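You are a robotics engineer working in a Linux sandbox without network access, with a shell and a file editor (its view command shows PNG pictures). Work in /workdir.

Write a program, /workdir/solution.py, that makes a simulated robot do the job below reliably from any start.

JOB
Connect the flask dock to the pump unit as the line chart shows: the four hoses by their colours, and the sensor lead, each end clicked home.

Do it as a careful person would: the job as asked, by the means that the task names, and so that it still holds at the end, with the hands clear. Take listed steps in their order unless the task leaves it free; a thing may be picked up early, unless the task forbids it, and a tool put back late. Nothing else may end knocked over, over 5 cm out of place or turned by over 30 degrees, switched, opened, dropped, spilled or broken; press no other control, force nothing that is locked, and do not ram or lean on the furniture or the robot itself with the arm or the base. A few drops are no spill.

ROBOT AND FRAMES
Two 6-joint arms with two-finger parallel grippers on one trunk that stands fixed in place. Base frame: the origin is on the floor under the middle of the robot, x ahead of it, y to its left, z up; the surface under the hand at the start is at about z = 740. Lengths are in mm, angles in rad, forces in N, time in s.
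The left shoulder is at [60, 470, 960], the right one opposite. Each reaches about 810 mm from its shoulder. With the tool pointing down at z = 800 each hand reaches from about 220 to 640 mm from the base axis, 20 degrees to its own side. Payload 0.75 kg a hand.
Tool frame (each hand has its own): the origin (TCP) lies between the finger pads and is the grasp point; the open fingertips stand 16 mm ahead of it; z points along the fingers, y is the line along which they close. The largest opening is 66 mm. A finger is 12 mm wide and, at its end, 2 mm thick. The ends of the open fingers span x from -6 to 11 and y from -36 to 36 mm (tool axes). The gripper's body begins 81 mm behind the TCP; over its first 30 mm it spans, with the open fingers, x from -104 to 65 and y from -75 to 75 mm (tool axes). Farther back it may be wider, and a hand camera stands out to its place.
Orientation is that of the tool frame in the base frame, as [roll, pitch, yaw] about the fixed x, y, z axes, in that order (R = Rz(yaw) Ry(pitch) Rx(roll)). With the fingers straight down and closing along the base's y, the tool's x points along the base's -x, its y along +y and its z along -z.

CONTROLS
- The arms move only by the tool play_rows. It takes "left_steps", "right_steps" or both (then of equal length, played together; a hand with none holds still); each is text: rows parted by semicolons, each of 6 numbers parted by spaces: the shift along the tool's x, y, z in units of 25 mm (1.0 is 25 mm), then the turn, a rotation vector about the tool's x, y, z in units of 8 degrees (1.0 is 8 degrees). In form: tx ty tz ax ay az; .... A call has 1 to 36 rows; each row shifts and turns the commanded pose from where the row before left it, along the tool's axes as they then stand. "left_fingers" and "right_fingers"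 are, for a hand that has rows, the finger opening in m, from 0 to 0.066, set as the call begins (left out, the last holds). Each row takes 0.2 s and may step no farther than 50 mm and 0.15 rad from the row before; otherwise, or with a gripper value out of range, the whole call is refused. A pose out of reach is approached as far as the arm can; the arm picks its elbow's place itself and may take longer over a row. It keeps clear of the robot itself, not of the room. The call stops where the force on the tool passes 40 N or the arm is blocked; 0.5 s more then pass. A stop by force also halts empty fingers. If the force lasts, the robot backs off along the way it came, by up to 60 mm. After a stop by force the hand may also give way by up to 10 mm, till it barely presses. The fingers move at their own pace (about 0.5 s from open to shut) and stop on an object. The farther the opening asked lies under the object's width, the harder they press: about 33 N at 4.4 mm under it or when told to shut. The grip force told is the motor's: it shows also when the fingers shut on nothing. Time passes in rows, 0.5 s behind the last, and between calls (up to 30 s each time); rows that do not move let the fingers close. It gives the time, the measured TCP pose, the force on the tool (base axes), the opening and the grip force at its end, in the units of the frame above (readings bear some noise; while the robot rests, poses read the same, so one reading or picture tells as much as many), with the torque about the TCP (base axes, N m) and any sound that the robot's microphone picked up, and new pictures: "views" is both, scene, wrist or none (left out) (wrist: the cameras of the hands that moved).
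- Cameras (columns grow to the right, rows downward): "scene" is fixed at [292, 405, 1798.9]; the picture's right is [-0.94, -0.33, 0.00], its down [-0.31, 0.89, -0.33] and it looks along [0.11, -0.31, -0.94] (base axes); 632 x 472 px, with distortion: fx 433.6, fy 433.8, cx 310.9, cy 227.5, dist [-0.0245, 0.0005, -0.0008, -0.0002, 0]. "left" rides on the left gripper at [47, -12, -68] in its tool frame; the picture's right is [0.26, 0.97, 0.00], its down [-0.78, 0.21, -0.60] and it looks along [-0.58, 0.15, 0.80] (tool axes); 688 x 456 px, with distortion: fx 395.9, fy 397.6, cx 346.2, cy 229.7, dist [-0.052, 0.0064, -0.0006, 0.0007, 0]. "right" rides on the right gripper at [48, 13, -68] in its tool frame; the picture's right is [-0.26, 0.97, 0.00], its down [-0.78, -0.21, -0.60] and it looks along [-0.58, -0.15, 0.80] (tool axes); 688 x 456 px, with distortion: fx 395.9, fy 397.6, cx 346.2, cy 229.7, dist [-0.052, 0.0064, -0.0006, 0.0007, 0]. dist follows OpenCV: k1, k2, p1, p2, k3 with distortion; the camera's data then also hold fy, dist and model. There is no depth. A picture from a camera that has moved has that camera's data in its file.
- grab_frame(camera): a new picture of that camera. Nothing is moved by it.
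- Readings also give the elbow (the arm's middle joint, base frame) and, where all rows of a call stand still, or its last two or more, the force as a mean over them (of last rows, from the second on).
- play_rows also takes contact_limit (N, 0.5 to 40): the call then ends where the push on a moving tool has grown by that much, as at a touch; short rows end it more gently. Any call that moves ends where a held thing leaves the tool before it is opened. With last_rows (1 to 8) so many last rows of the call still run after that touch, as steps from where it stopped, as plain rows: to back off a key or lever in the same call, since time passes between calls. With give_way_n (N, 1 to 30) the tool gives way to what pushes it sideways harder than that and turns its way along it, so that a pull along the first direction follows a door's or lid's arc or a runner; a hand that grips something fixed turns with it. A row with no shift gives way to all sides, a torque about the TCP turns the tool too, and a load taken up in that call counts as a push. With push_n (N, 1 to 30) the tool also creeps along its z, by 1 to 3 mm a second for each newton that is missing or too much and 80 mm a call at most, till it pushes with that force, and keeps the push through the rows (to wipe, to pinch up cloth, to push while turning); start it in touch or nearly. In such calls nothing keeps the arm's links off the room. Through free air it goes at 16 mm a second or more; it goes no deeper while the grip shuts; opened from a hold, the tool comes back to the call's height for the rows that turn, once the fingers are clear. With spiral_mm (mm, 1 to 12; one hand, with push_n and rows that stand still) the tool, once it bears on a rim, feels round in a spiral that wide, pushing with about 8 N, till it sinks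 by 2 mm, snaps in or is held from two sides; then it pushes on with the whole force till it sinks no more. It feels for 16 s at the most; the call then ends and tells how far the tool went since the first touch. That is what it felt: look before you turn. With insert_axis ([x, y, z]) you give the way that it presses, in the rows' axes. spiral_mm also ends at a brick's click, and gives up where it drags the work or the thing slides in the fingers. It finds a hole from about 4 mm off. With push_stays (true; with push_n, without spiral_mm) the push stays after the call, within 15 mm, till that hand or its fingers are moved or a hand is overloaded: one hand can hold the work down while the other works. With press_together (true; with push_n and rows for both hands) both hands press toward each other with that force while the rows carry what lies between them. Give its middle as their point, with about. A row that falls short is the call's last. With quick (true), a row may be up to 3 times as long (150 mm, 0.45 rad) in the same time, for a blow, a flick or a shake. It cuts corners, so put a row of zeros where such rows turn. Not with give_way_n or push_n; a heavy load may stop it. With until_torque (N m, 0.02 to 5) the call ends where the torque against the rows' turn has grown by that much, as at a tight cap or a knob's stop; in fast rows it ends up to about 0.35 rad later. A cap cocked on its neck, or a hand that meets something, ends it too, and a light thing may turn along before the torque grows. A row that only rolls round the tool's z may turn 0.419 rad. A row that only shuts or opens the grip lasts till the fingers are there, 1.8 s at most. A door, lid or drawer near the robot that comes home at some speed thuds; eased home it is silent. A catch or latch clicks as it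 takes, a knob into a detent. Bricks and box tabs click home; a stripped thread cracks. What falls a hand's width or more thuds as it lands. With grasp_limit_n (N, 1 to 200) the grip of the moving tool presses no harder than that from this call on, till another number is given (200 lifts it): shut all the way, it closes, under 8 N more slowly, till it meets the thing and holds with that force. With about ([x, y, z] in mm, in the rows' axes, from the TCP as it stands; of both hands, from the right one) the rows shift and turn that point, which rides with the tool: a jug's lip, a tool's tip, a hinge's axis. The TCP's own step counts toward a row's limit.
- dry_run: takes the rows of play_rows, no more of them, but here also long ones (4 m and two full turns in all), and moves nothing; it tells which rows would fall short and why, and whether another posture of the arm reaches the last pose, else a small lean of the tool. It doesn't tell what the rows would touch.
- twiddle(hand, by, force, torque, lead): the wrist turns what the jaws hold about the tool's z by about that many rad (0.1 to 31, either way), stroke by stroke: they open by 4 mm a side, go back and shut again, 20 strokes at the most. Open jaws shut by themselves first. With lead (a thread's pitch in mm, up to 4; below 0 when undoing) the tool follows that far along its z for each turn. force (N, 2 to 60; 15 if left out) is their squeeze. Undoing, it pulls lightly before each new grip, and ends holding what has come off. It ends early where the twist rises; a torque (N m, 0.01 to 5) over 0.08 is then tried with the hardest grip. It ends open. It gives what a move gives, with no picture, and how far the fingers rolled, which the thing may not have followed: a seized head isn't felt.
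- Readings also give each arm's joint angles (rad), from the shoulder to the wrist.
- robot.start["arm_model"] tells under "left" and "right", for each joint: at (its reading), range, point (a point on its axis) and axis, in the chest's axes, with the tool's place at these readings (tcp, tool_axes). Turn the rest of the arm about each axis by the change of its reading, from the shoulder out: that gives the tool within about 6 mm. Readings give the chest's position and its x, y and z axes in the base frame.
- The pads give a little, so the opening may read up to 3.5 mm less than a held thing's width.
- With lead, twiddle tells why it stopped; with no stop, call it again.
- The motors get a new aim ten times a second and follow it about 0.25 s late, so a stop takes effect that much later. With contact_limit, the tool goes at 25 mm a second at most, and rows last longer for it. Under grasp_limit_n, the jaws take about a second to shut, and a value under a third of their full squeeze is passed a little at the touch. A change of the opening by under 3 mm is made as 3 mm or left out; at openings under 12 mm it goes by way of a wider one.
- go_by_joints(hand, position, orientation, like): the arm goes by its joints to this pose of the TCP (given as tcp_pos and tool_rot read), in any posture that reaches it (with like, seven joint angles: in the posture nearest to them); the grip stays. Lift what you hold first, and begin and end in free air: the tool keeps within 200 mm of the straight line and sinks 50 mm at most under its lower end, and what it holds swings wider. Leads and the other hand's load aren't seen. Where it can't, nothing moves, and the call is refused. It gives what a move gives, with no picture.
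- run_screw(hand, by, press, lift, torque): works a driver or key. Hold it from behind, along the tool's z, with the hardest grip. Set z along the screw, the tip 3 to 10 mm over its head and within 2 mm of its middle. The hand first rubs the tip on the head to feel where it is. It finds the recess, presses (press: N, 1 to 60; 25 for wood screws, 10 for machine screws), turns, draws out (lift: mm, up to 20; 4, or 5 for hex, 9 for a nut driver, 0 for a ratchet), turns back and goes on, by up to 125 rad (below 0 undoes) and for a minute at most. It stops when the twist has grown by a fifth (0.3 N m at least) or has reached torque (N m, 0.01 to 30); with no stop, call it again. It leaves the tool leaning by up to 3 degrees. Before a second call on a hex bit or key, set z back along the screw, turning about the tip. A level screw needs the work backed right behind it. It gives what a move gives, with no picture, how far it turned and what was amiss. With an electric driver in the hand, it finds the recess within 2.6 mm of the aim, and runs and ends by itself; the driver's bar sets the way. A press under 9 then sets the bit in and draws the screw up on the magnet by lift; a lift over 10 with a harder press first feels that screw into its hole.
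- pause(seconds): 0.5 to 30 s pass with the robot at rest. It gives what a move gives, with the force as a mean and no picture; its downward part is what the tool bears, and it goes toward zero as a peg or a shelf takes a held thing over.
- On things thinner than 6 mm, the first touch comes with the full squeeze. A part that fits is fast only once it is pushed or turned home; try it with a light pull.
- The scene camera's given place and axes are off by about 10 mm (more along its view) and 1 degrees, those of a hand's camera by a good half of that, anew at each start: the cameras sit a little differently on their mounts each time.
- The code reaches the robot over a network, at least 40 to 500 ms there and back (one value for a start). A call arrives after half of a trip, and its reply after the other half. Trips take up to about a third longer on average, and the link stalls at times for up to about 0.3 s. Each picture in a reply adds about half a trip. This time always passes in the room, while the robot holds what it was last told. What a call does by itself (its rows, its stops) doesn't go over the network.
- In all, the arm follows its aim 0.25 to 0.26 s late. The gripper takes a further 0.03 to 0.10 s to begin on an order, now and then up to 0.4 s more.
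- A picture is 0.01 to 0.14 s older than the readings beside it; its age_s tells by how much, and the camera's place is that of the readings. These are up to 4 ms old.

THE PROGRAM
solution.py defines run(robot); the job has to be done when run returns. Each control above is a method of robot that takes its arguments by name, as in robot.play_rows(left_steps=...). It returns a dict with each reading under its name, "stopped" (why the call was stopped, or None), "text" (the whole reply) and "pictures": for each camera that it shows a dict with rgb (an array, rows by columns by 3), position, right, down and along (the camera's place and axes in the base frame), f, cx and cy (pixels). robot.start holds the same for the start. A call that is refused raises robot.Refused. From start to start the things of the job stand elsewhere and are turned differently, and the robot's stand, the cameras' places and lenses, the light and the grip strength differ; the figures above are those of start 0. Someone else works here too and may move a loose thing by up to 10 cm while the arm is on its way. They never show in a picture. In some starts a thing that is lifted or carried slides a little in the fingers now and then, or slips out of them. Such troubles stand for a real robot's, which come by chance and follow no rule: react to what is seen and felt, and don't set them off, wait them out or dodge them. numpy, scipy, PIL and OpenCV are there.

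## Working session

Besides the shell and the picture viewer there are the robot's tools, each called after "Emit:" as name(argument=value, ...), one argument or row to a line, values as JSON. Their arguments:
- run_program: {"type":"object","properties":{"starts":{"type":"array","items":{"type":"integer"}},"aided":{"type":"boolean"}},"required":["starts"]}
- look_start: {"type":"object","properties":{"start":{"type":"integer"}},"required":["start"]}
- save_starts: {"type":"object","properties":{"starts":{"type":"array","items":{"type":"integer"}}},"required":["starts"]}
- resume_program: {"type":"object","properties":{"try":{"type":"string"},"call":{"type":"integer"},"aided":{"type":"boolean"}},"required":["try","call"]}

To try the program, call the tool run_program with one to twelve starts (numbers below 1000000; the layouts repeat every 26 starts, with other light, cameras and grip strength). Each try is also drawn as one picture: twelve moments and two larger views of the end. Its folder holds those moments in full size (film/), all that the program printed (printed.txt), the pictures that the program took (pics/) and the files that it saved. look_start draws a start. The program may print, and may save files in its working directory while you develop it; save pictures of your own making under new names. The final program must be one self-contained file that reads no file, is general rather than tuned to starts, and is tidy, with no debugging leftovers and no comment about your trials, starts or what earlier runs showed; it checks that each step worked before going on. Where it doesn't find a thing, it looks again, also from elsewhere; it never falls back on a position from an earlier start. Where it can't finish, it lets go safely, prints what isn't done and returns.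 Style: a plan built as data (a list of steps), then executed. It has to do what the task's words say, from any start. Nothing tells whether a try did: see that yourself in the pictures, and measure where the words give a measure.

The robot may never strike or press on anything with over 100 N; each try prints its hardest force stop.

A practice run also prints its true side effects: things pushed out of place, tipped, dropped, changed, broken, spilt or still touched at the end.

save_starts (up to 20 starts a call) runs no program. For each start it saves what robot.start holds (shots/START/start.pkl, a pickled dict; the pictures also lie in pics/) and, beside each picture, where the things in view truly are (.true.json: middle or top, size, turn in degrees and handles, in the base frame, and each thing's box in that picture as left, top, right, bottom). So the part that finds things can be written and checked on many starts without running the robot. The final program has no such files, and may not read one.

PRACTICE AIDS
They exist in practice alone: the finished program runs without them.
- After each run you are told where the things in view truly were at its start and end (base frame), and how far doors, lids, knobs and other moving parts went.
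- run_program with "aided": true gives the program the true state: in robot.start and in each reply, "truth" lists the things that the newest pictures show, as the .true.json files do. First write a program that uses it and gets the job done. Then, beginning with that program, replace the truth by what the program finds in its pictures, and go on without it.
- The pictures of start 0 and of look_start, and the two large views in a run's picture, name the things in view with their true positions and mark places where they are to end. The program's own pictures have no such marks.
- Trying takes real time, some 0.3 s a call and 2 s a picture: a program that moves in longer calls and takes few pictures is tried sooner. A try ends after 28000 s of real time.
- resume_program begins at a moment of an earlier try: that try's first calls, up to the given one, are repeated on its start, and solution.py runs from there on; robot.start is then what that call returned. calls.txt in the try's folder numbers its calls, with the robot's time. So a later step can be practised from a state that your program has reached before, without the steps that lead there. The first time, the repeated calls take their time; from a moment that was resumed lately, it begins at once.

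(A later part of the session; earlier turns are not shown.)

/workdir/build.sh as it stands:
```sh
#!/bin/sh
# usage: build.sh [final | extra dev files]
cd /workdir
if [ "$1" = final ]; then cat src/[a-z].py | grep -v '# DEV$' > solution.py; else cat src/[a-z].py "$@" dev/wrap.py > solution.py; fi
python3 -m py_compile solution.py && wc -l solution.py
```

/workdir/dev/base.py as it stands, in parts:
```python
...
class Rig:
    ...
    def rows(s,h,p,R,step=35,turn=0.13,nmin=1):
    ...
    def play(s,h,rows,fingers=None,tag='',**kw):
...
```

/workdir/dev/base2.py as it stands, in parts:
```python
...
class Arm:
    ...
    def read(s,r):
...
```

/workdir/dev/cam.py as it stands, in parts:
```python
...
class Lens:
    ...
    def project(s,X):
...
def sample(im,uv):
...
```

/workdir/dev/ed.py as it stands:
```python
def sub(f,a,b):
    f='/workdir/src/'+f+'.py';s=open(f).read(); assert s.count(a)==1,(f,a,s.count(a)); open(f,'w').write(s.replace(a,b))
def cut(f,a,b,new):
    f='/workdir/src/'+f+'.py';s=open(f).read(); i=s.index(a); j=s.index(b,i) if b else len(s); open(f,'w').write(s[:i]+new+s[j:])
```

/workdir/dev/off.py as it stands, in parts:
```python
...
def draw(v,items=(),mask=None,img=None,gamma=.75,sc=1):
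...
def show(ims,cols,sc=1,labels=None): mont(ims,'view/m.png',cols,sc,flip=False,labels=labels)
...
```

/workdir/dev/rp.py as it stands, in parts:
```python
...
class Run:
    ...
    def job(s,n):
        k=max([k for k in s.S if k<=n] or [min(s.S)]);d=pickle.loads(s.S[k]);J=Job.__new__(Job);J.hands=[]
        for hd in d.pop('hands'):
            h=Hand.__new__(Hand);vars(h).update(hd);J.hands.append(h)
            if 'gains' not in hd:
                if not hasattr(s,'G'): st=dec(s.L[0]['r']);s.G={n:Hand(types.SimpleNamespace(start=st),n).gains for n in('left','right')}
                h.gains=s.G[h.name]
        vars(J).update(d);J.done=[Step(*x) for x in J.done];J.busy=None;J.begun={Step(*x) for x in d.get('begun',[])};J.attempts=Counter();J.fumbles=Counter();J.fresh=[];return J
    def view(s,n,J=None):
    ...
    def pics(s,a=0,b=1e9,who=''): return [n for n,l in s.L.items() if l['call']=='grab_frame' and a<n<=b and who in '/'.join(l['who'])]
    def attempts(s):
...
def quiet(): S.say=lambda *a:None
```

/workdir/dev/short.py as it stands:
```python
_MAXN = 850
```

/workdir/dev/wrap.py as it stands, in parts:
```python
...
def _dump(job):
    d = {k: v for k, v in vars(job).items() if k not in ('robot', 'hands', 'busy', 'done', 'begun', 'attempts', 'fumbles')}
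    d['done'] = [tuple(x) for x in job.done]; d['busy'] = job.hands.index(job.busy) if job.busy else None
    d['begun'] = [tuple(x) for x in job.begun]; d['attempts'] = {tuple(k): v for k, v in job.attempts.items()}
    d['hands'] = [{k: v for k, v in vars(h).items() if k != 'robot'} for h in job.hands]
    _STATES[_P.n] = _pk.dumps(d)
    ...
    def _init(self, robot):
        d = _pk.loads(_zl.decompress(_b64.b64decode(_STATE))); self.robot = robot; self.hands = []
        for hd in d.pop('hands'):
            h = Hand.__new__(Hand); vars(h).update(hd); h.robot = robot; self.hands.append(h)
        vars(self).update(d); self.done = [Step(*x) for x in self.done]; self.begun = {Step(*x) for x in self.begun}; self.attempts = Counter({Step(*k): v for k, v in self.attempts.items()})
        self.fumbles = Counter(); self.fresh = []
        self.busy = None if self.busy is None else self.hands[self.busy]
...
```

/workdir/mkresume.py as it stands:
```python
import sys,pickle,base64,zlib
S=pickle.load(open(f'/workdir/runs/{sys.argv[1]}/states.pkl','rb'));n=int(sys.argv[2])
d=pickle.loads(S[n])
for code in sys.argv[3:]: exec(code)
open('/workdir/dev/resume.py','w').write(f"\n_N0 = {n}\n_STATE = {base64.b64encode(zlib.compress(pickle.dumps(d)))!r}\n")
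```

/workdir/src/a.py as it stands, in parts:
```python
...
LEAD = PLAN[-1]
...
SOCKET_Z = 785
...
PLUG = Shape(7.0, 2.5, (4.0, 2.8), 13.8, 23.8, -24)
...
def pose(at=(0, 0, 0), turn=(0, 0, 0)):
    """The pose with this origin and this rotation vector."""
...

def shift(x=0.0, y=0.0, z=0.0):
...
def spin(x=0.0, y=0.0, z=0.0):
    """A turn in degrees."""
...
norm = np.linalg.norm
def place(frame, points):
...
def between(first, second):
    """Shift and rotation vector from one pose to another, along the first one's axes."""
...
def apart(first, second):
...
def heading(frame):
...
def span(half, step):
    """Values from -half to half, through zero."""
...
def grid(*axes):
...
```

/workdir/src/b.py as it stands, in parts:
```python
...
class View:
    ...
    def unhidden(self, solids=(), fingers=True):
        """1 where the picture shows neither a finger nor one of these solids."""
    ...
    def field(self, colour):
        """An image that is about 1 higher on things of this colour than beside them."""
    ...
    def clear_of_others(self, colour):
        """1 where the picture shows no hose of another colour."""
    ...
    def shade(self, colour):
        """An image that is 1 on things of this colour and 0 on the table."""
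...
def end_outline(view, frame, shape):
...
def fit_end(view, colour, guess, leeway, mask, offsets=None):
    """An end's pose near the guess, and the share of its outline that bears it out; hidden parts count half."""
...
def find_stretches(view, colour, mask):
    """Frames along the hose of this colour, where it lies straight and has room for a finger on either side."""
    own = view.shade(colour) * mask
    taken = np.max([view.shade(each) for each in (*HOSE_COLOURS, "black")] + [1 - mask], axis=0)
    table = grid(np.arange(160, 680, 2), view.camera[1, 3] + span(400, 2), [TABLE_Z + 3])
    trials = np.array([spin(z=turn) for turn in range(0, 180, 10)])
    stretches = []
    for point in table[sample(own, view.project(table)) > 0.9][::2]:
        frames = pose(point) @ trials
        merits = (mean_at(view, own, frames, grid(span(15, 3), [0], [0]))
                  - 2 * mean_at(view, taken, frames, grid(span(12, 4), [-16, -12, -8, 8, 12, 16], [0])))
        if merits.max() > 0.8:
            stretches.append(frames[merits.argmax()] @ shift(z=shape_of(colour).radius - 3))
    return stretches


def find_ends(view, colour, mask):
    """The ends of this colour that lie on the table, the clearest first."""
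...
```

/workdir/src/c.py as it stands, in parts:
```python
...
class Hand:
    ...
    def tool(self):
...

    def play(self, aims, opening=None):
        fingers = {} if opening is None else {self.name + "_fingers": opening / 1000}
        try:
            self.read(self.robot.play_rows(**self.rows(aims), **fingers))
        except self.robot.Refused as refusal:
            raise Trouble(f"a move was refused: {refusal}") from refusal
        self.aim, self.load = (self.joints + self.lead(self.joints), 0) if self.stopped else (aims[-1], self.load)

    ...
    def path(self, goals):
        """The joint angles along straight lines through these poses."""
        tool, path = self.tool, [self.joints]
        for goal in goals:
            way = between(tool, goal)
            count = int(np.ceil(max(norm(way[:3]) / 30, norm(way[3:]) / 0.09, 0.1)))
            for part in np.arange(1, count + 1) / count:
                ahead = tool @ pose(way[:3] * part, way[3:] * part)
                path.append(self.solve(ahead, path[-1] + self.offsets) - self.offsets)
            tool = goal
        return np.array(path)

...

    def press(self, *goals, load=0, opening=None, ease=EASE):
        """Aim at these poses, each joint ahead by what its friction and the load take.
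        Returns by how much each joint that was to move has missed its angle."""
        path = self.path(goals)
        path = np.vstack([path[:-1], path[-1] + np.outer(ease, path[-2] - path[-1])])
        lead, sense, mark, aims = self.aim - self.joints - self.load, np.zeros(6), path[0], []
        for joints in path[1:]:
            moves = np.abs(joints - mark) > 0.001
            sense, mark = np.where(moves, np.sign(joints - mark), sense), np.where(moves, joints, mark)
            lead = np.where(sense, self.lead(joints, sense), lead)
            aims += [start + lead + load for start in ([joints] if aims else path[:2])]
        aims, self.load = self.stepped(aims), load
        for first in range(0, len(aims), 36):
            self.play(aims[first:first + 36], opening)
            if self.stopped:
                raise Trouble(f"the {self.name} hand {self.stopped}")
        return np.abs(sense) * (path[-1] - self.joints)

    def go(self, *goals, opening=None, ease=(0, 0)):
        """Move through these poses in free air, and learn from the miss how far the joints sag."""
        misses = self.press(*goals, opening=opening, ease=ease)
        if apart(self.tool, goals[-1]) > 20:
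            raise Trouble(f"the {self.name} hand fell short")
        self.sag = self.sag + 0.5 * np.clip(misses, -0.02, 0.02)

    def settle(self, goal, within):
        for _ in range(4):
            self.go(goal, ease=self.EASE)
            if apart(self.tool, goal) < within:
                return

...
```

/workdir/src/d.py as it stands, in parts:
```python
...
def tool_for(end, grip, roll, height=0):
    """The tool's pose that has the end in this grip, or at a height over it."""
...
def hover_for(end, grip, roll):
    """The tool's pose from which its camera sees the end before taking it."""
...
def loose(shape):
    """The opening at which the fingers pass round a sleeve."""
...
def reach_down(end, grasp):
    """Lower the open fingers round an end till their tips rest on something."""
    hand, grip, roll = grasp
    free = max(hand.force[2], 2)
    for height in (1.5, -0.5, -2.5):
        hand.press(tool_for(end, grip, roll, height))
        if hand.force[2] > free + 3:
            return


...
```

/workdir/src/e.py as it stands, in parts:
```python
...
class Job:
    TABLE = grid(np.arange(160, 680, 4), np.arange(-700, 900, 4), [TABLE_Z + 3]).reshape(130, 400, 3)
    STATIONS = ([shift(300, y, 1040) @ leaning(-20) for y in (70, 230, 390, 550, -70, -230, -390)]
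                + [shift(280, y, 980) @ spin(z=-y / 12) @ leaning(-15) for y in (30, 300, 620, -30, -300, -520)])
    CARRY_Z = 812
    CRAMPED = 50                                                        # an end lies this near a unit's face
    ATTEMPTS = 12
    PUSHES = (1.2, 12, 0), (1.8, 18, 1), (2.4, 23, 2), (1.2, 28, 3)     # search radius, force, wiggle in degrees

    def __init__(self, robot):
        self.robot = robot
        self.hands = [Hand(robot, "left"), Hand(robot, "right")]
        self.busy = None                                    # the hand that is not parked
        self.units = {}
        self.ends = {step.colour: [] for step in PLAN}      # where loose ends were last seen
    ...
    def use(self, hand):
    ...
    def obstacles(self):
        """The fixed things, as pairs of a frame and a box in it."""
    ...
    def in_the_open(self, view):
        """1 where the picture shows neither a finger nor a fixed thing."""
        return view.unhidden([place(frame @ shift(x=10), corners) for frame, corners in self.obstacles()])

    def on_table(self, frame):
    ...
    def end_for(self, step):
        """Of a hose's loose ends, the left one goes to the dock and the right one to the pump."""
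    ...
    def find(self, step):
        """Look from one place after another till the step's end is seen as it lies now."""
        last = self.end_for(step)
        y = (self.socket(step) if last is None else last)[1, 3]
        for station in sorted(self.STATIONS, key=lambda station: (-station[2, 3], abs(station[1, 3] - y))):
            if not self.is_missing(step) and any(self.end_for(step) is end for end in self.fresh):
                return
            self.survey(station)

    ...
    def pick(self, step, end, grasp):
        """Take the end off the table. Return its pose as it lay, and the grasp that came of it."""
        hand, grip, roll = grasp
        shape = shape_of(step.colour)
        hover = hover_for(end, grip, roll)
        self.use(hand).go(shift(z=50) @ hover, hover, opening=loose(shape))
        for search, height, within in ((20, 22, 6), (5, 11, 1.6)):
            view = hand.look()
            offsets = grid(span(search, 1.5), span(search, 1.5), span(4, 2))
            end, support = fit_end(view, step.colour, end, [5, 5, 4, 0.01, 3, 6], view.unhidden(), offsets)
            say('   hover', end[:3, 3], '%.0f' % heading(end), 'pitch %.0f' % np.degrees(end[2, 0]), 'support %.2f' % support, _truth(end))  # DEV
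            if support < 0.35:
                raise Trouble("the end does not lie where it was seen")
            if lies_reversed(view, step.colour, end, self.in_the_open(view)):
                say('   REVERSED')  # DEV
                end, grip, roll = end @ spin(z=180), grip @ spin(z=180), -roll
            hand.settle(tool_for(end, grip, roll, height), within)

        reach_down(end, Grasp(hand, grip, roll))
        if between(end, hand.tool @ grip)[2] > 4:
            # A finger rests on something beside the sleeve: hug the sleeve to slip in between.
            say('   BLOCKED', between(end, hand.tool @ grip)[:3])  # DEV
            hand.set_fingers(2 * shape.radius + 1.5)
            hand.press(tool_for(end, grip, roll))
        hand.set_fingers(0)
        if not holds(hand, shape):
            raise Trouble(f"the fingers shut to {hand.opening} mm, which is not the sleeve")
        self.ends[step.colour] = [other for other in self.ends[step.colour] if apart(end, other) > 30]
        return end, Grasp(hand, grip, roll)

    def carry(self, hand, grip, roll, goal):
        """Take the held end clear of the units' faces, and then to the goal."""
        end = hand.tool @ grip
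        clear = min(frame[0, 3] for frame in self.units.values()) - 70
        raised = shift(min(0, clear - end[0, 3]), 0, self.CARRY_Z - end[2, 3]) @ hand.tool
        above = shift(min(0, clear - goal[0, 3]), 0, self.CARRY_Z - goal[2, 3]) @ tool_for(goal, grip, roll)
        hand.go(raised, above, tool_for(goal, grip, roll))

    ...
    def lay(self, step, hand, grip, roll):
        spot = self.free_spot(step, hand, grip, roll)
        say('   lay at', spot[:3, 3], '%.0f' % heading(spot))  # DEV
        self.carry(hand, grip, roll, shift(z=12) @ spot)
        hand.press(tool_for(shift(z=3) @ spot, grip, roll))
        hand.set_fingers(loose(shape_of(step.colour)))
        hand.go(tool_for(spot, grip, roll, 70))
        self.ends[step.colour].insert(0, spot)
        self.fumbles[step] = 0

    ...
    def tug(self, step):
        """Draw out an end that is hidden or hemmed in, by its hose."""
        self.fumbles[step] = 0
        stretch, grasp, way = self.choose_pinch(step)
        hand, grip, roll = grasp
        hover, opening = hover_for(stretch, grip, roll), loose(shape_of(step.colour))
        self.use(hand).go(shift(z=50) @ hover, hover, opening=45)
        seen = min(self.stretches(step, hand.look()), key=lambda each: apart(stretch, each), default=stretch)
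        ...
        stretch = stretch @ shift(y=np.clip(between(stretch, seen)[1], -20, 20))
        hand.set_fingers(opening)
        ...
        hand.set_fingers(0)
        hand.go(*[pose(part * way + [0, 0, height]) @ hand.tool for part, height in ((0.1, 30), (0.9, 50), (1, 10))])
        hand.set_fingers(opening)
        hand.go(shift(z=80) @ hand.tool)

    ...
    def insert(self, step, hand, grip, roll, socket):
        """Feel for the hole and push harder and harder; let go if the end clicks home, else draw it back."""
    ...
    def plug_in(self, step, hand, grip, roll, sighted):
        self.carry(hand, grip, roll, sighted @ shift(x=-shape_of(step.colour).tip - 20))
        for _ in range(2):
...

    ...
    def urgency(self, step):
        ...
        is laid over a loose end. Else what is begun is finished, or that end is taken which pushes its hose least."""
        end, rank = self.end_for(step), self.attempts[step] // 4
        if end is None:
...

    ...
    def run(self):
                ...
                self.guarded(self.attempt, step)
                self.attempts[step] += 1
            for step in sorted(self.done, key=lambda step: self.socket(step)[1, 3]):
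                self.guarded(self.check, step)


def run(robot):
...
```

View /workdir/view/m.png

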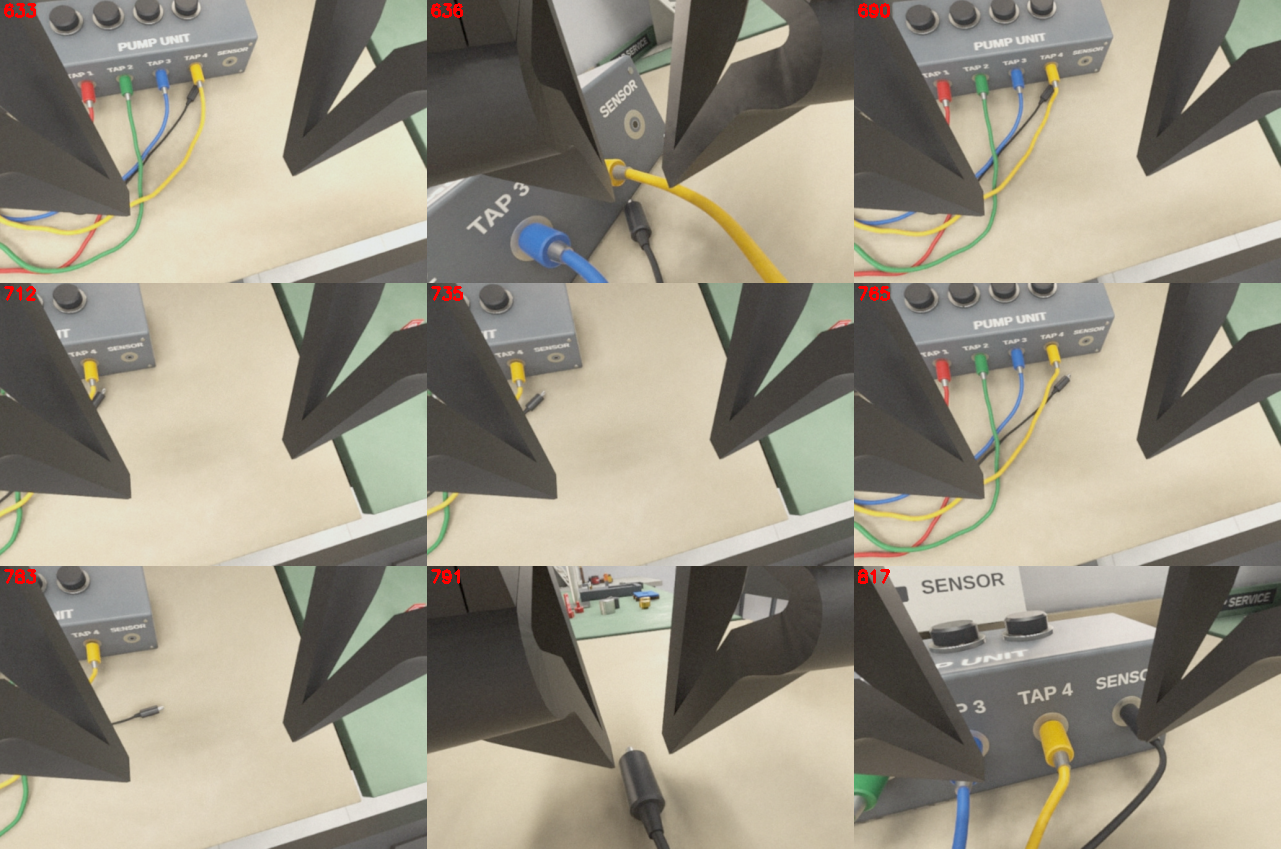

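```bash
cd /workdir && cat > dev/t40.py <<'EOF'
from rp import *
quiet()
ims=[];lab=[]
for run,ns,p in (('032_start125',(216,218,258,280,312,319),[501,-83,747]),('031_start113',(361,366),[500,-87,747])):
    R=Run(run);P=R.pics()
    for n in ns:
        n=min(P,key=lambda q:abs(q-n));J=R.job(n);v=R.view(n,J);px=v.project(np.array(p,float)).astype(int)
        if not(0<px[0]<688 and 0<px[1]<456): continue
        f=v.field('black');m=J.in_the_open(v)
        def crop(im): return np.ascontiguousarray(cv2.copyMakeBorder(im[::-1,::-1],60,60,60,60,0)[px[1]:px[1]+120,px[0]:px[0]+120][::-1,::-1])
        ims+=[crop(draw(v,mask=m)),crop(draw(v,img=np.clip(f/1.6,0,1),gamma=1))];lab+=[str(n),'']
        print(n,(100*sample(f,v.project(np.array(p)+grid(np.arange(-21,22,3),[0],[0])))).astype(int),(100*sample(f,v.project(np.array(p)+grid(np.arange(-21,22,3),[-40],[0])))).astype(int))
show(ims,6,1.7,lab)
EOF
python3 dev/t40.py
```

```text
216 [ 21  40  98 104  76  67  67  70 128 111  94  84  80  78  76] [13 14 15 17 20 25 35 63 89 84 79 77 73 51 44]
218 [122 125 122 121 122 123 121 120 120 118 116 113 102  85  77] [13 14 17 18 20 26 30 64 86 83 77 77 76 74 72]
258 [ 24  47 107 107  79  72 101 126 136 114  95  87  81  80  77] [15 15 18 19 21 28 37 66 86 81 81 77 73 50 47]
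280 [ 26  43  94 110  79  71 100 122 133 114  95  86  82  82  80] [16 17 18 22 25 27 36 65 91 86 82 81 77 52 45]
319 [ -3   5  74  99  89  75  77  97 116 127 104  93  83  80  77] [0 0 0 0 0 0 0 0 0 0 0 0 0 0 0]
361 [131 131 131 131 131 130 131 131 130 129 129 125 116 101  91] [19 24 28 33 37 40 43 48 54 75 97 91 90 88 86]
```

View /workdir/view/m.png

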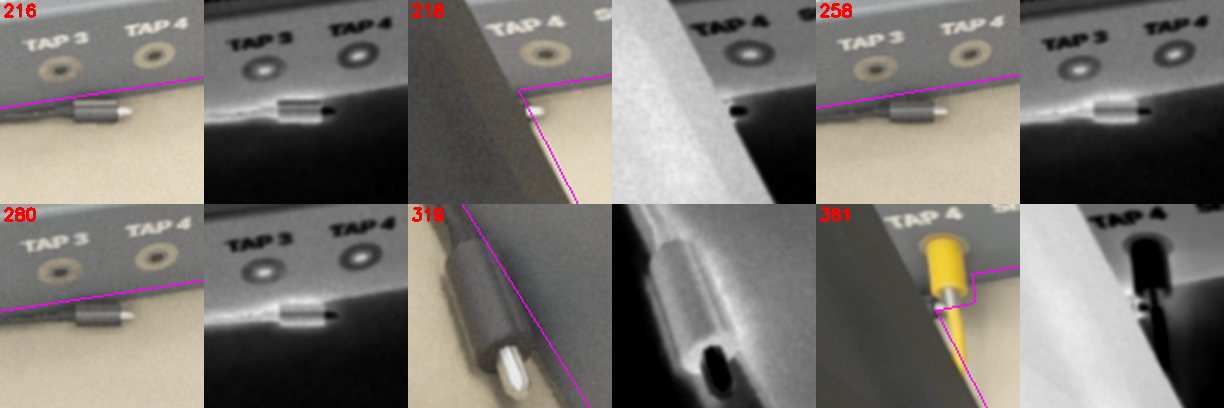

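```bash
cd /workdir && cat > dev/t41.py <<'EOF'
from rp import *
quiet()
R=Run('032_start125');ims=[];lab=[]
def crop(im,px,h): return np.ascontiguousarray(cv2.resize(cv2.copyMakeBorder(im[::-1,::-1],h,h,h,h,0)[px[1]:px[1]+2*h,px[0]:px[0]+2*h][::-1,::-1],(200,200)))
for n in (216,258,280,312,325,334,345,319,364):
    J=R.job(n);v=R.view(n,J)
    for back in (10,5,2):
        m=v.unhidden([place(frame @ shift(x=back), corners) for frame, corners in J.obstacles()])
        if n in(319,364):
            g=J.ends['black'][0];o=[]
            for turn in (-12,0,12):
                e,s=fit_end(v,'black',g@spin(z=turn),[5,5,4,.01,3,6],m,grid(span(20,1.5),span(20,1.5),span(4,2)));o.append((e[:3,3],round(heading(e)),round(s,2)))
                if back==5: ims.append(crop(draw(v,[(e,end_outline(v,e,PLUG))],mask=m),v.project(e[:3,3]).astype(int),90));lab.append(str(n))
            print(n,back,g[:3,3],round(heading(g)),*o)
        else:
            E=[e for e in find_ends(v,'black',m) if J.on_table(e)];print(n,back,[(e[:3,3],round(heading(e))) for e in E])
            if back==5: ims.append(crop(draw(v,[(e,end_outline(v,e,PLUG)) for e in E],mask=m),np.clip(v.project(np.array([501.,-83,747])).astype(int),0,450),50));lab.append(str(n))
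show(ims,7,.9,lab)
EOF
python3 dev/t41.py | sed 's/array//g;s/np.float64//g'
```

```text
216 10 []
216 5 []
216 2 []
258 10 [(([493.1, -79.1, 746.6]), -103)]
258 5 [(([493.1, -79.1, 746.6]), -103)]
258 2 [(([493.1, -79.1, 746.6]), -103)]
280 10 []
280 5 [(([493.2, -80.4, 747.2]), -100)]
280 2 [(([493.2, -80.4, 747.2]), -100)]
312 10 []
312 5 []
312 2 []
325 10 []
325 5 [(([492.9, -79.9, 746.3]), -102)]
325 2 [(([492.9, -79.9, 746.3]), -102)]
334 10 []
334 5 []
334 2 []
345 10 []
345 5 [(([492.9, -80.1, 746.8]), -100)]
345 2 [(([493.1, -80.2, 746.8]), -102)]
319 10 [493.2 -79.2 746.5] -103 (([494.5, -78.2, 748.3]), -110, (0.34)) (([495.2, -80.2, 746.2]), -108, (0.29)) (([497.3, -80.2, 743.9]), -94, (0.33))
319 5 [493.2 -79.2 746.5] -103 (([494.5, -78.2, 748.3]), -110, (0.37)) (([495.2, -80.3, 746.3]), -108, (0.33)) (([497.3, -80.2, 743.9]), -94, (0.4))
319 2 [493.2 -79.2 746.5] -103 (([494.5, -78.2, 748.3]), -110, (0.4)) (([495.1, -80.1, 746.3]), -109, (0.34)) (([497. , -80.6, 744.4]), -95, (0.36))
364 10 [493.2 -79.2 746.5] -103 (([495. , -78.3, 748.2]), -110, (0.28)) (([495.3, -80.9, 746.5]), -108, (0.33)) (([497.1, -81. , 744.9]), -96, (0.32))
364 5 [493.2 -79.2 746.5] -103 (([495.1, -78.1, 748.2]), -110, (0.34)) (([495.3, -80.9, 746.5]), -108, (0.36)) (([497.1, -81. , 744.9]), -96, (0.39))
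364 2 [493.2 -79.2 746.5] -103 (([495.1, -78.1, 748.2]), -110, (0.36)) (([495.3, -80.9, 746.5]), -108, (0.39)) (([496.4, -82. , 746.5]), -97, (0.43))
```

View /workdir/view/m.png

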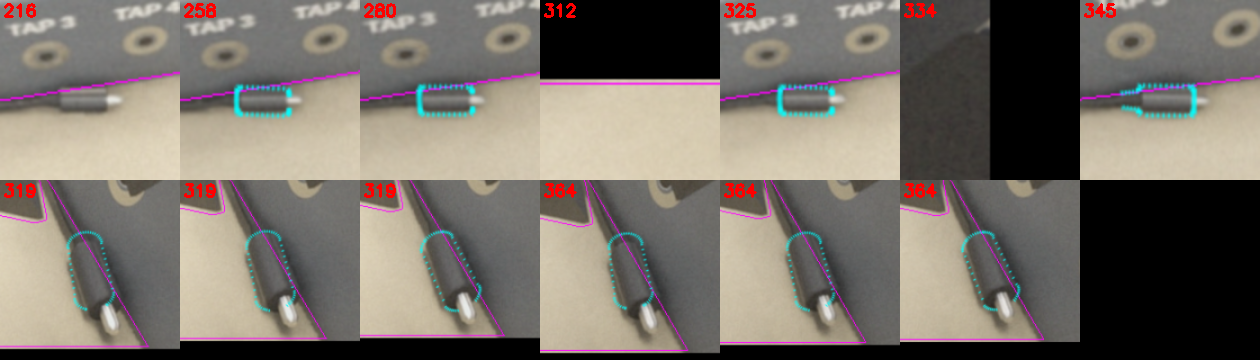

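```bash
cd /workdir && python3 - <<'EOF'
import sys; sys.path.insert(0,'dev')
from ed import *
sub('b','    own = view.shade(colour) * mask\n','    own = view.shade(colour) * view.clear_of_others(colour) * mask\n')
sub('e','place(frame @ shift(x=10), corners)','place(frame @ shift(x=5), corners)')
sub('e','''            offsets = grid(span(search, 1.5), span(search, 1.5), span(4, 2))
            end, support = fit_end(view, step.colour, end, [5, 5, 4, 0.01, 3, 6], view.unhidden(), offsets)
''','''            mask = self.in_the_open(view) if merges else view.unhidden()
            offsets = grid(span(search, 1.5), span(search, 1.5), span(4, 2))
            end, support = fit_end(view, step.colour, end, [5, 5, 4, 0.01, 3, 6], mask, offsets)
''')
sub('e','''            if support < 0.35:
''','''            if support < (0.22 if merges else 0.35):
''')
sub('e','''        hover = hover_for(end, grip, roll)
        self.use(hand).go(shift(z=50) @ hover, hover, opening=loose(shape))
''','''        merges = shape is PLUG and end[2, 3] < SOCKET_Z - 20    # a lying plug is no darker than a unit behind it
        hover = hover_for(end, grip, roll)
        self.use(hand).go(shift(z=50) @ hover, hover, opening=loose(shape))
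''')
sub('e','key=lambda station: (-station[2, 3], abs(station[1, 3] - y))):','key=lambda each: (-each[2, 3], each[1, 3] * y < 0, abs(each[1, 3] - y))):')
sub('e','ATTEMPTS = 12','ATTEMPTS = 20')
sub('e','''        self.fumbles = Counter() ''','''        self.setbacks = Counter()                           # attempts since any step was last done
        self.fumbles = Counter() ''')
sub('e','self.end_for(step), self.attempts[step] // 4','self.end_for(step), self.setbacks[step] // 4')
sub('e','''                self.attempts[step] += 1
''','''                self.attempts[step] += 1
                self.setbacks[step] += 1
                if step in self.done:
                    self.setbacks.clear()
''')
# gentle moves
sub('c','''    def play(self, aims, opening=None):
        fingers = {} if opening is None else {self.name + "_fingers": opening / 1000}
        try:
            self.read(self.robot.play_rows(**self.rows(aims), **fingers))
''','''    def play(self, aims, opening=None, gently=False):
        fingers = {} if opening is None else {self.name + "_fingers": opening / 1000}
        limit = {"contact_limit": 25} if gently else {}
        try:
            self.read(self.robot.play_rows(**self.rows(aims), **fingers, **limit))
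''')
sub('c','def press(self, *goals, load=0, opening=None, ease=EASE):','def press(self, *goals, load=0, ease=EASE, **options):')
sub('c','self.play(aims[first:first + 36], opening)','self.play(aims[first:first + 36], **options)')
sub('c','def go(self, *goals, opening=None, ease=(0, 0)):','def go(self, *goals, ease=(0, 0), **options):')
sub('c','self.press(*goals, opening=opening, ease=ease)','self.press(*goals, ease=ease, **options)')
sub('c','''        """The joint angles along straight lines through these poses."""''','''        """The joint angles along straight lines through these poses, in shorter steps down among the work."""''')
sub('c','''            way = between(tool, goal)
            count = int(np.ceil(max(norm(way[:3]) / 30, norm''','''            way, pace = between(tool, goal), 30 if min(tool[2, 3], goal[2, 3]) > 840 else 16
            count = int(np.ceil(max(norm(way[:3]) / pace, norm''')
sub('c','''        for _ in range(4):
            self.go(goal, ease=self.EASE)
            if apart(self.tool, goal) < within:''','''        """Get this close to a pose, unless the hand comes to rest on something."""
        for _ in range(4):
            self.go(goal, ease=self.EASE)
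            if apart(self.tool, goal) < within or self.force[2] > 9:''')
sub('e','''    def carry(self, hand, grip, roll, goal):''','''    def carry(self, step, hand, grip, roll, goal):''')
sub('e','hand.go(raised, above, tool_for(goal, grip, roll))','hand.go(raised, above, tool_for(goal, grip, roll), gently=step == LEAD)')
sub('e','self.carry(hand, grip, roll, shift(z=12) @ spot)','self.carry(step, hand, grip, roll, shift(z=12) @ spot)')
sub('e','self.carry(hand, grip, roll, sighted','self.carry(step, hand, grip, roll, sighted')
sub('e','''        hand.go(*[pose(part * way + [0, 0, height]) @ hand.tool for part, height in ((0.1, 30), (0.9, 50), (1, 10))])
''','''        arc = [pose(part * way + [0, 0, height]) @ hand.tool for part, height in ((0.1, 30), (0.9, 50), (1, 10))]
        hand.go(*arc, gently=True)
''')
sub('d','free = max(hand.force[2], 2)','free = np.clip(hand.force[2], 2, 6)')
s=open('dev/wrap.py').read()
s=s.replace("'attempts', 'fumbles')}","'attempts', 'fumbles', 'setbacks')}").replace("self.fumbles = Counter();","self.fumbles = Counter(); self.setbacks = Counter();")
open('dev/wrap.py','w').write(s)
s=open('dev/rp.py').read().replace("J.fresh=[]","J.fresh=[];J.setbacks=Counter()");open('dev/rp.py','w').write(s)
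EOF
for r in 123 126 127 129 130; do echo "== $r"; ./st 032_start$r | grep -vE "^[a-z]+ [A-Z0-9]+ @[0-9]+ . roll -?[0-9]+ lean [0-9]+ \[[^]]*\] -?[0-9]+ (S )?p12 (p18 )?! p[0-9]+ p20$"; done; grep -B3 -A3 "limit at" runs/032_start130/out.txt | cut -c1-140
```

```text
== 123
blue TAP3 @54 l roll 28 lean 24 [479 -82 750] -83 NOROLL lay at [410 -54 748] -75
blue TAP3 @74 l roll 0 lean 24 [407 -55 749] -88 S p12 p18 p23 ! p28 p20
yellow TAP4 @149 l roll 0 lean 24 [279 -40 750] -115 NOROLL lay at [302 -85 748] -60
red HOUSE @243 l roll 0 lean 24 [346 306 747] 87 lay at [409 260 748] 30 TROUBLE the end has slid in the fingers
red TAP1 @304 l roll 14 lean 32 [ 306 -178 750] -85 NOROLL lay at [ 338 -133 748] -60
red TAP1 @330 l roll 0 lean 32 [ 333 -133 750] -63 NOROLL lay at [ 302 -149 748] -60
black SENSOR @452 r roll 0 lean 24 [ 429 -221 746] -57 p12 ! p18 p20 I0.95 I1.00 I1.00 I0.91 I0.99 I0.91 I0.98 I0.93 I1.00
== 126
blue TAP3 @52 r roll 0 lean -156 [ 492 -232 747] -87 NOROLL lay at [ 407 -262 748] -75
blue FILTER @72 l roll -14 lean 0 [469 313 747 ] 91 NOROLL lay at [368 373 748] 90
red TAP1 @152 l roll 14 lean 32 [ 312 -175 747] -84 NOROLL lay at [347 -98 748] -75
yellow VALLEY @243 l roll 0 lean 24 [414 381 747] 79 TROUBLE the left hand stopped in row 6 (left hand): the held thing left the
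black SENSOR @403 r roll 7 lean 24 [ 448 -239 745] -58 p12 ! p18 p20 I1.00 I1.00 I0.97 I0.93 I0.94 I0.96 I0.96 I0.97 I1.00
== 127
blue FILTER @55 l roll 0 lean -156 [512 376 749 ] 75 NOROLL lay at [407 390 748] 75
red TAP1 @77 r roll 28 lean 168 [ 494 -212 746] -83 NOROLL lay at [ 405 -245 748] -75
blue FILTER @194 l roll 0 lean 24 [338 369 747] 76 TROUBLE the left hand stopped in row 3 (left hand): the held thing left the
yellow TAP4 @317 r roll -21 lean 24 [ 234 -225 747] -111 NOROLL lay at [ 296 -214 748] -60
black SENSOR @403 r roll 7 lean 24 [ 443 -264 745] -72 p12 ! p18 p20 I0.96 I1.00 I0.99 I0.94 I0.97 I0.93 I1.00 I1.00 I0.99
== 129
red TAP1 @52 r roll 0 lean -156 [ 544 -238 749 ] -85 NOROLL lay at [ 458 -206 748] -75
red TAP1 @70 r roll 0 lean 24 [ 457 -219 747] -94 lay at [458 16 748] 30 TROUBLE the end has slid in the fingers
red TAP1 @104 l roll 0 lean 24 [399 -93 752] -78 TROUBLE the left hand stopped in row 3 (left hand): the held thing left the
red TAP1 @139 l roll 0 lean 24 [401 -92 752] -78 NOROLL lay at [458 0 748] -75
red TAP1 @409 r roll 0 lean 24 [ 503 -167 748] -38 NOROLL lay at [386 -79 748] -60
red TAP1 @427 r roll 0 lean 24 [ 416 -134 747] -68 NOROLL lay at [362 -91 748] -60
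black SENSOR @477 r roll 0 lean 24 [ 424 -142 745] -44 S p12 ! p18 p20 I0.96 I1.00 I1.00 I0.94 I0.99 I0.98 I0.99 I1.00 I1.00
== 130
green TAP2 @184 l roll 7 lean 24 [263 -92 747] -115 NOROLL lay at [360 -60 748] -60
black SENSOR @340 r roll 14 lean 24 [ 499 -305 749] -84 NOROLL lay at [ 454 -261 747 ] -75
black SENSOR @361 r roll 0 lean 24 [ 446 -292 749] -104 p12 ! p18 p20 I0.93 I1.00 I0.98 I0.97 I0.98 I0.95 I0.99 I0.94 I0.95
    pushed 18 [13.9 -0.6 -0.3] [18.  -0.2 -0.1] TRUE [547, -5, 786] tilt 89
116 push/press r t195 [542.3  -4.2 796.8] F [-18   3 -13] op 15.1 snap 
    pushed 23 [16.2 -0.3 -0.6] [17.6  0.3 -0.4] TRUE [549, -5, 785] tilt 89
117 push/press r t196 [543.2  -3.5 795.8] F [1 3 6] op 15.1  stopped in row 4 (right hand): the force on the tool passed its limit at 40 N (
    pushed 20 [17.   0.3 -1.7] [17.4  0.3 -0.6] TRUE [549, -5, 785] tilt 90
118 insert/press r t198 [542.8  -3.8 795.8] F [ 9 10  0] op 15.1  
    relaxed [16.8  0.4 -1.4] [18.2  0.  -0.2] TRUE [549, -5, 785] tilt 91
```

```bash
cd /workdir && python3 mkresume.py 032_start125 247 && echo "_MAXN = 450" >> dev/resume.py && ./build.sh dev/short.py dev/resume.py
```

```text
1431 solution.py
```

Emit:
resume_program(
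  try="032_start125",
  call=247,
  aided=true,
)

```text
start 125: the program ran to its end; ended at 1441 s after 450 calls; force stops 0; side effects: none; picture: runs/033_start125/film.png
truly, at the start (base frame, mm): red hose middle [400.0, 213.0, 743.0]; hose coupling middle [375.0, 509.0, 748.0], turned 4.0 degrees; hose coupling middle [425.0, -83.0, 748.0], turned 2.0 degrees; green hose middle [330.0, 30.0, 743.0]; hose coupling middle [322.0, 327.0, 748.0], turned -176.0 degrees; hose coupling middle [338.0, -267.0, 748.0], turned -11.0 degrees; blue hose middle [476.0, 70.0, 743.0]; hose coupling middle [451.0, 366.0, 748.0], turned -174.0 degrees; hose coupling middle [502.0, -226.0, 748.0], turned -167.0 degrees; yellow hose middle [257.0, 52.0, 743.0]; hose coupling middle [222.0, 347.0, 748.0], turned -170.0 degrees; hose coupling middle [292.0, -243.0, 748.0], turned 5.0 degrees; sensor lead middle [473.0, -56.0, 746.0]; sensor plug middle [456.0, -294.0, 747.0], turned 13.0 degrees
truly, at the end (base frame, mm): red hose middle [355.0, 172.0, 758.0]; hose coupling middle [499.0, 305.0, 785.0], turned -78.0 degrees; green hose middle [340.0, 8.0, 755.0]; hose coupling middle [345.0, -272.0, 749.0], turned -166.0 degrees; blue hose middle [391.0, 146.0, 761.0]; hose coupling middle [499.0, -65.0, 785.0], turned 90.0 degrees; yellow hose middle [331.0, 70.0, 755.0]; hose coupling middle [280.0, -211.0, 749.0], turned -178.0 degrees; sensor lead middle [400.0, 29.0, 749.0]; sensor plug middle [407.0, -114.0, 747.0], turned 4.0 degrees; line chart middle [759.0, 78.0, 918.0], turned -92.0 degrees
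black to SENSOR: the right hand stopped in row 3 (right hand): the held thing left the tool; the commanded pose is now the measured one
black to SENSOR: a pose is beyond the right arm's reach
black to SENSOR: the fingers shut to 0.0 mm, which is not the sleeve
black to SENSOR: the fingers shut to 0.0 mm, which is not the sleeve
black to SENSOR: the right hand stopped in row 10 (right hand): the held thing left the tool; the commanded pose is now the measured one
CUT OFF
```

```bash
cd /workdir; ./st 033_start125; grep -vE "PIC|dry . every|look_from/press|park/press|withdraw|   ends [rgy]|ends blue" runs/033_start125/out.txt | sed -E 's/ +/ /g' | cut -c1-130 | head -90
```

```text
black SENSOR @252 r roll 35 lean -168 [493 -81 747] -105 TROUBLE the right hand stopped in row 3 (right hand): the held thing left t
black SENSOR @292 r roll 35 lean -168 [492 -81 748] -95 NOROLL lay at [ 376 -231 747 ] -15 TROUBLE a pose is beyond the right arm's reach
black SENSOR @315
black SENSOR @370 l roll 35 lean 12 [495 -47 748] -83 TROUBLE the fingers shut to 0.0 mm, which is not the sleeve
red HOUSE @387 l roll 0 lean 24 [371 548 747] 87 p12 p18 ! p23 p20
black SENSOR @439 l roll 35 lean 24 [493 -77 749] -78 TROUBLE the fingers shut to 0.0 mm, which is not the sleeve
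black SENSOR @477 TROUBLE the right hand stopped in row 10 (right hand): the held thing left 
black SENSOR @509 r roll 28 lean 24 [489 -93 746] -66 NOROLL lay at [ 400 -220 747 ] 90
black SENSOR @530 r roll -14 lean 24 [ 430 -131 746] 90 NOROLL lay at [ 400 -205 747 ] 105
blue TAP3 @548 r roll -7 lean 24 [ 388 -160 747 ] -104 S p12 ! p18 p20
green HIGHLAND @580 l roll 21 lean 24 [212 303 747] 108 NOROLL lay at [291 305 748] 60
green HIGHLAND @602 l roll 0 lean 24 [287 318 746] 75 p12 p18 ! p23 p20
black SENSOR @635 r roll 0 lean -156 [ 397 -138 748] -113 NOROLL lay at [ 400 -212 747 ] -75
black SENSOR @654 r roll 0 lean 24 [ 406 -125 745] -98 NOROLL lay at [ 400 -200 747 ] -75
black SENSOR @693 r roll 0 lean 24 [ 399 -126 748] -97
 ends black ([493, -80, 747], -100)
STEP black pump SENSOR
 checkpoint 252
 grasp right roll 35 at [ 2.3 0. 18.1] lean -168.0 yaw -0.0 corner -5.4 -0.1
254 pick/press r t500 [447.4 -97.9 820. ] F [0 1 2] op 21.8 
 hover [493.9 -81. 747.5] -105 pitch -1 support 0.32 TRUE [501, -82, 747] tilt 90
256 settle/press r t504 [477.8 -83.6 780.1] F [-5 -4 2] op 21.8 
 hover [494. -78.6 745.9] -103 pitch 0 support 0.26 TRUE [501, -82, 747] tilt 90
258 settle/press r t506 [483.4 -83.3 767.8] F [-3 -5 3] op 21.8 
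259 reach_down/press r t508 [487.7 -83.6 760.2] F [-4 -5 3] op 21.8 
260 reach_down/press r t510 [488.9 -82.8 760.2] F [-5 -2 5] op 21.8 
261 reach_down/press r t513 [489.9 -81.9 760. ] F [-9 -7 8] op 21.4 
262 pick/set_fingers r t514 [491.3 -82. 761.3] F [-8 -5 10] op 10.6 
263 press r t516 [478.5 -81.2 776.5] F [2 2 1] op 0.0 stopped in row 3 (right hand): the held thing left the tool; the commanded p
TROUBLE the right hand stopped in row 3 (right hand): the held thing left the tool; the commanded pose is now the measured one
 ends black ([491, -80, 749], -94) ([492, -81, 747], -87)
STEP black pump SENSOR
 checkpoint 292
 grasp right roll 35 at [ 2.3 0. 18.1] lean -168.0 yaw -0.0 corner -5.4 -0.1
295 pick/press r t586 [ 442.1 -101.6 822.6] F [1 1 2] op 21.8 
 hover [492.2 -81.3 748.2] -95 pitch 2 support 0.35 TRUE [502, -81, 747] tilt 90
297 settle/press r t589 [474. -88. 781.5] F [-4 -4 1] op 21.8 
 hover [494.5 -83.2 749.7] -95 pitch 1 support 0.44 TRUE [502, -81, 747] tilt 90
299 settle/press r t592 [483.6 -90.4 772.5] F [-4 -4 2] op 21.8 
300 reach_down/press r t594 [489.7 -89.9 764.6] F [-3 -4 3] op 21.8 
301 reach_down/press r t596 [490.4 -89.6 763.4] F [0 1 2] op 21.8 
302 reach_down/press r t598 [490.4 -90.7 760.9] F [-1 -1 4] op 21.8 
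303 pick/set_fingers r t600 [492. -91. 761.4] F [0 0 8] op 11.2 
304 press r t602 [471.5 -88.3 786.3] F [ 4 5 -4] op 11.2 
 grip at [ 1. 0.1 21.6] lean -169.4 yaw -0.1 corner -3.5 3.0 support 0.62
 insertion roll None
306 dry r right hand would fall short: row 7 (row 7: the arm can't take that pose from this posture; short by 5.0 mm and
 lay at [ 376. -231.2 747. ] -15
TROUBLE a pose is beyond the right arm's reach
 ends black ([493, -76, 746], -103)
STEP black pump SENSOR
 checkpoint 315
 ends black ([494, -76, 748], -102)
334 tug/press l t660 [345.8 49. 829.5] F [ 1 -2 2] op 45.4 
 tug left [388. 52.8 747. ] 170 roll 0 seen [-6.1 0.2 0. ]
336 tug/set_fingers l t662 [345.4 48.8 829.2] F [ 1 -1 1] op 22.4 
337 settle/press l t665 [383.8 45.5 784.4] F [-3 5 2] op 22.4 
338 reach_down/press l t667 [384.9 45.9 761. ] F [-4 5 2] op 22.4 
339 reach_down/press l t669 [385.5 45.5 760.6] F [-2 3 2] op 22.4 
340 reach_down/press l t672 [385.8 45.5 759.7] F [-6 8 6] op 22.7 
341 tug/set_fingers l t673 [387.1 47.5 759.5] F [-7 10 10] op 1.3 
342 tug/press l t682 [378.2 138.5 769.6] F [ 1 -2 2] op 1.6 
343 tug/set_fingers l t683 [378.1 139. 769. ] F [ 0 -1 0] op 22.4 
344 tug/press l t686 [381. 139.5 850.8] F [ 0 2 -3] op 22.4 
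 ends black ([492, -44, 748], -86)
STEP black pump SENSOR
 checkpoint 370
 grasp left roll 35 at [ 2.3 0. 18.1] lean 12.0 yaw 0.0 corner 5.4 -0.1
372 pick/press l t746 [441.7 -32.1 824.2] F [ 1 -3 2] op 22.1 
 hover [495.7 -47.5 748.2] -83 pitch -0 support 0.56 TRUE [503, -45, 747] tilt 90
374 settle/press l t749 [474.1 -54. 781.4] F [-6 9 1] op 22.1 
 hover [496.4 -48.3 747.4] -83 pitch -1 support 0.42 TRUE [503, -45, 747] tilt 90
376 settle/press l t752 [480.2 -54.9 771.3] F [-6 8 1] op 22.1 
377 settle/press l t754 [482. -55.6 770.7] F [-4 6 2] op 22.1 
378 reach_down/press l t756 [484.5 -56.8 765.8] F [-8 8 5] op 21.8 
 BLOCKED [ 2.4 -3.6 4.3]
379 pick/set_fingers l t758 [487.2 -56.4 765.6] F [-4 2 3] op 15.4 
380 pick/press l t760 [487.2 -56.6 765.3] F [-1 0 2] op 15.4 
381 pick/set_fingers l t761 [484.1 -61.2 768.1] F [-1 -3 8] op 0.0 
TROUBLE the fingers shut to 0.0 mm, which is not the sleeve
STEP red dock HOUSE
 checkpoint 387
 grasp left roll 0 at [ 1.2 0. 12.5] lean 24.0 yaw 0.0 corner 6.6 -4.5
389 sight/press l t780 [444.2 299.8 809.7] F [-4 3 2] op 65.9 
391 sight/press l t782 [404.5 298. 871.2] F [ 5 -3 -2] op 65.9 
 socket [505.5 304.6 786. ] [ 0.1 -1.6 0.3] hits 165/177
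392 pick/press l t789 [374.8 499.9 820.8] F [1 0 2] op 25.3 
 hover [371.5 548.8 747.4] 87 pitch 1 support 1.00 TRUE [379, 549, 749] tilt 90
394 settle/press l t792 [377.5 540.7 777.9] F [0 0 2] op 25.3 
 hover [372.1 548.1 748.1] 87 pitch 1 support 0.99 TRUE [379, 549, 749] tilt 90
396 settle/press l t795 [377.8 540.2 767.3] F [0 0 2] op 25.3 
397 reach_down/press l t797 [377.6 538.9 759. ] F [-4 0 4] op 25.3 
398 reach_down/press l t799 [378.9 539.3 757.3] F [ 0 -4 12] op 25.6 
399 pick/set_fingers l t801 [376.9 539.7 757.2] F [-4 -5 19] op 15.4 
400 press l t802 [376.3 541.1 786.4] F [ 3 0 -4] op 15.4 
 grip at [ 0.2 0.1 14.1] lean 23.6 yaw 0.1 corner 5.0 -3.5 support 0.70
 insertion roll 0
402 carry/press l t809 [452.9 298.1 797.2] F [-4 2 2] op 15.4 
 grip at [-0.4 0.2 15.1] lean 20.8 yaw 0.1 corner 4.0 -3.0 support 0.73
 socket [505.5 304.6 786.2] [ 0.1 -1.6 0.3] hits 88/96
 miss [-18.9 0.2 1.1] [-3. -0.1] TRUE [462, 305, 786] tilt 90
404 settle/press l t811 [469.4 299.8 798.4] F [-5 3 1] op 15.4 
 grip at [-0.1 0.2 14.6] lean 22.0 yaw 0.3 corner 4.5 -3.3 support 0.73
 socket [505.5 304.2 786. ] [ 0.1 -1.6 0.3] hits 84/86
 miss [-4.9 0.7 -0.5] [1.3 0. ] TRUE [477, 305, 786] tilt 88
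```

```bash
cd /workdir && cat > dev/v2.py <<'EOF'
from rp import *
# v2.py RUN:n,n RUN:n
ims=[];lab=[]
for a in sys.argv[1:]:
    run,ns=a.split(':');R=Run(run);P=R.pics()
    for n in ns.split(','):
        n=min(P,key=lambda p:abs(p-int(n)-.1));ims.append(draw(R.view(n)));lab.append(str(n))
show(ims,3 if len(ims)>4 else 2,.62 if len(ims)>4 else .9,lab)
EOF
python3 dev/v2.py 032_start125:190,192,200,202,204 033_start125:530,548,635,693; ./sc 033_start125 654 | grep -E "carry|lay"
```

```text
 lay at [ 400. -200.9 747. ] -75
670 carry/press r t1388 [ 398.7 -198.1 770.9] F [0 1 2] op 12.5 
671 lay/press r t1390 [ 400.4 -197.6 763. ] F [-3 -2 3] op 12.5 
672 lay/set_fingers r t1392 [ 400.6 -197.6 761.3] F [-5 -3 2] op 22.4 
673 lay/press r t1394 [ 398.4 -199.5 827. ] F [ 0 0 -3] op 22.4 
```

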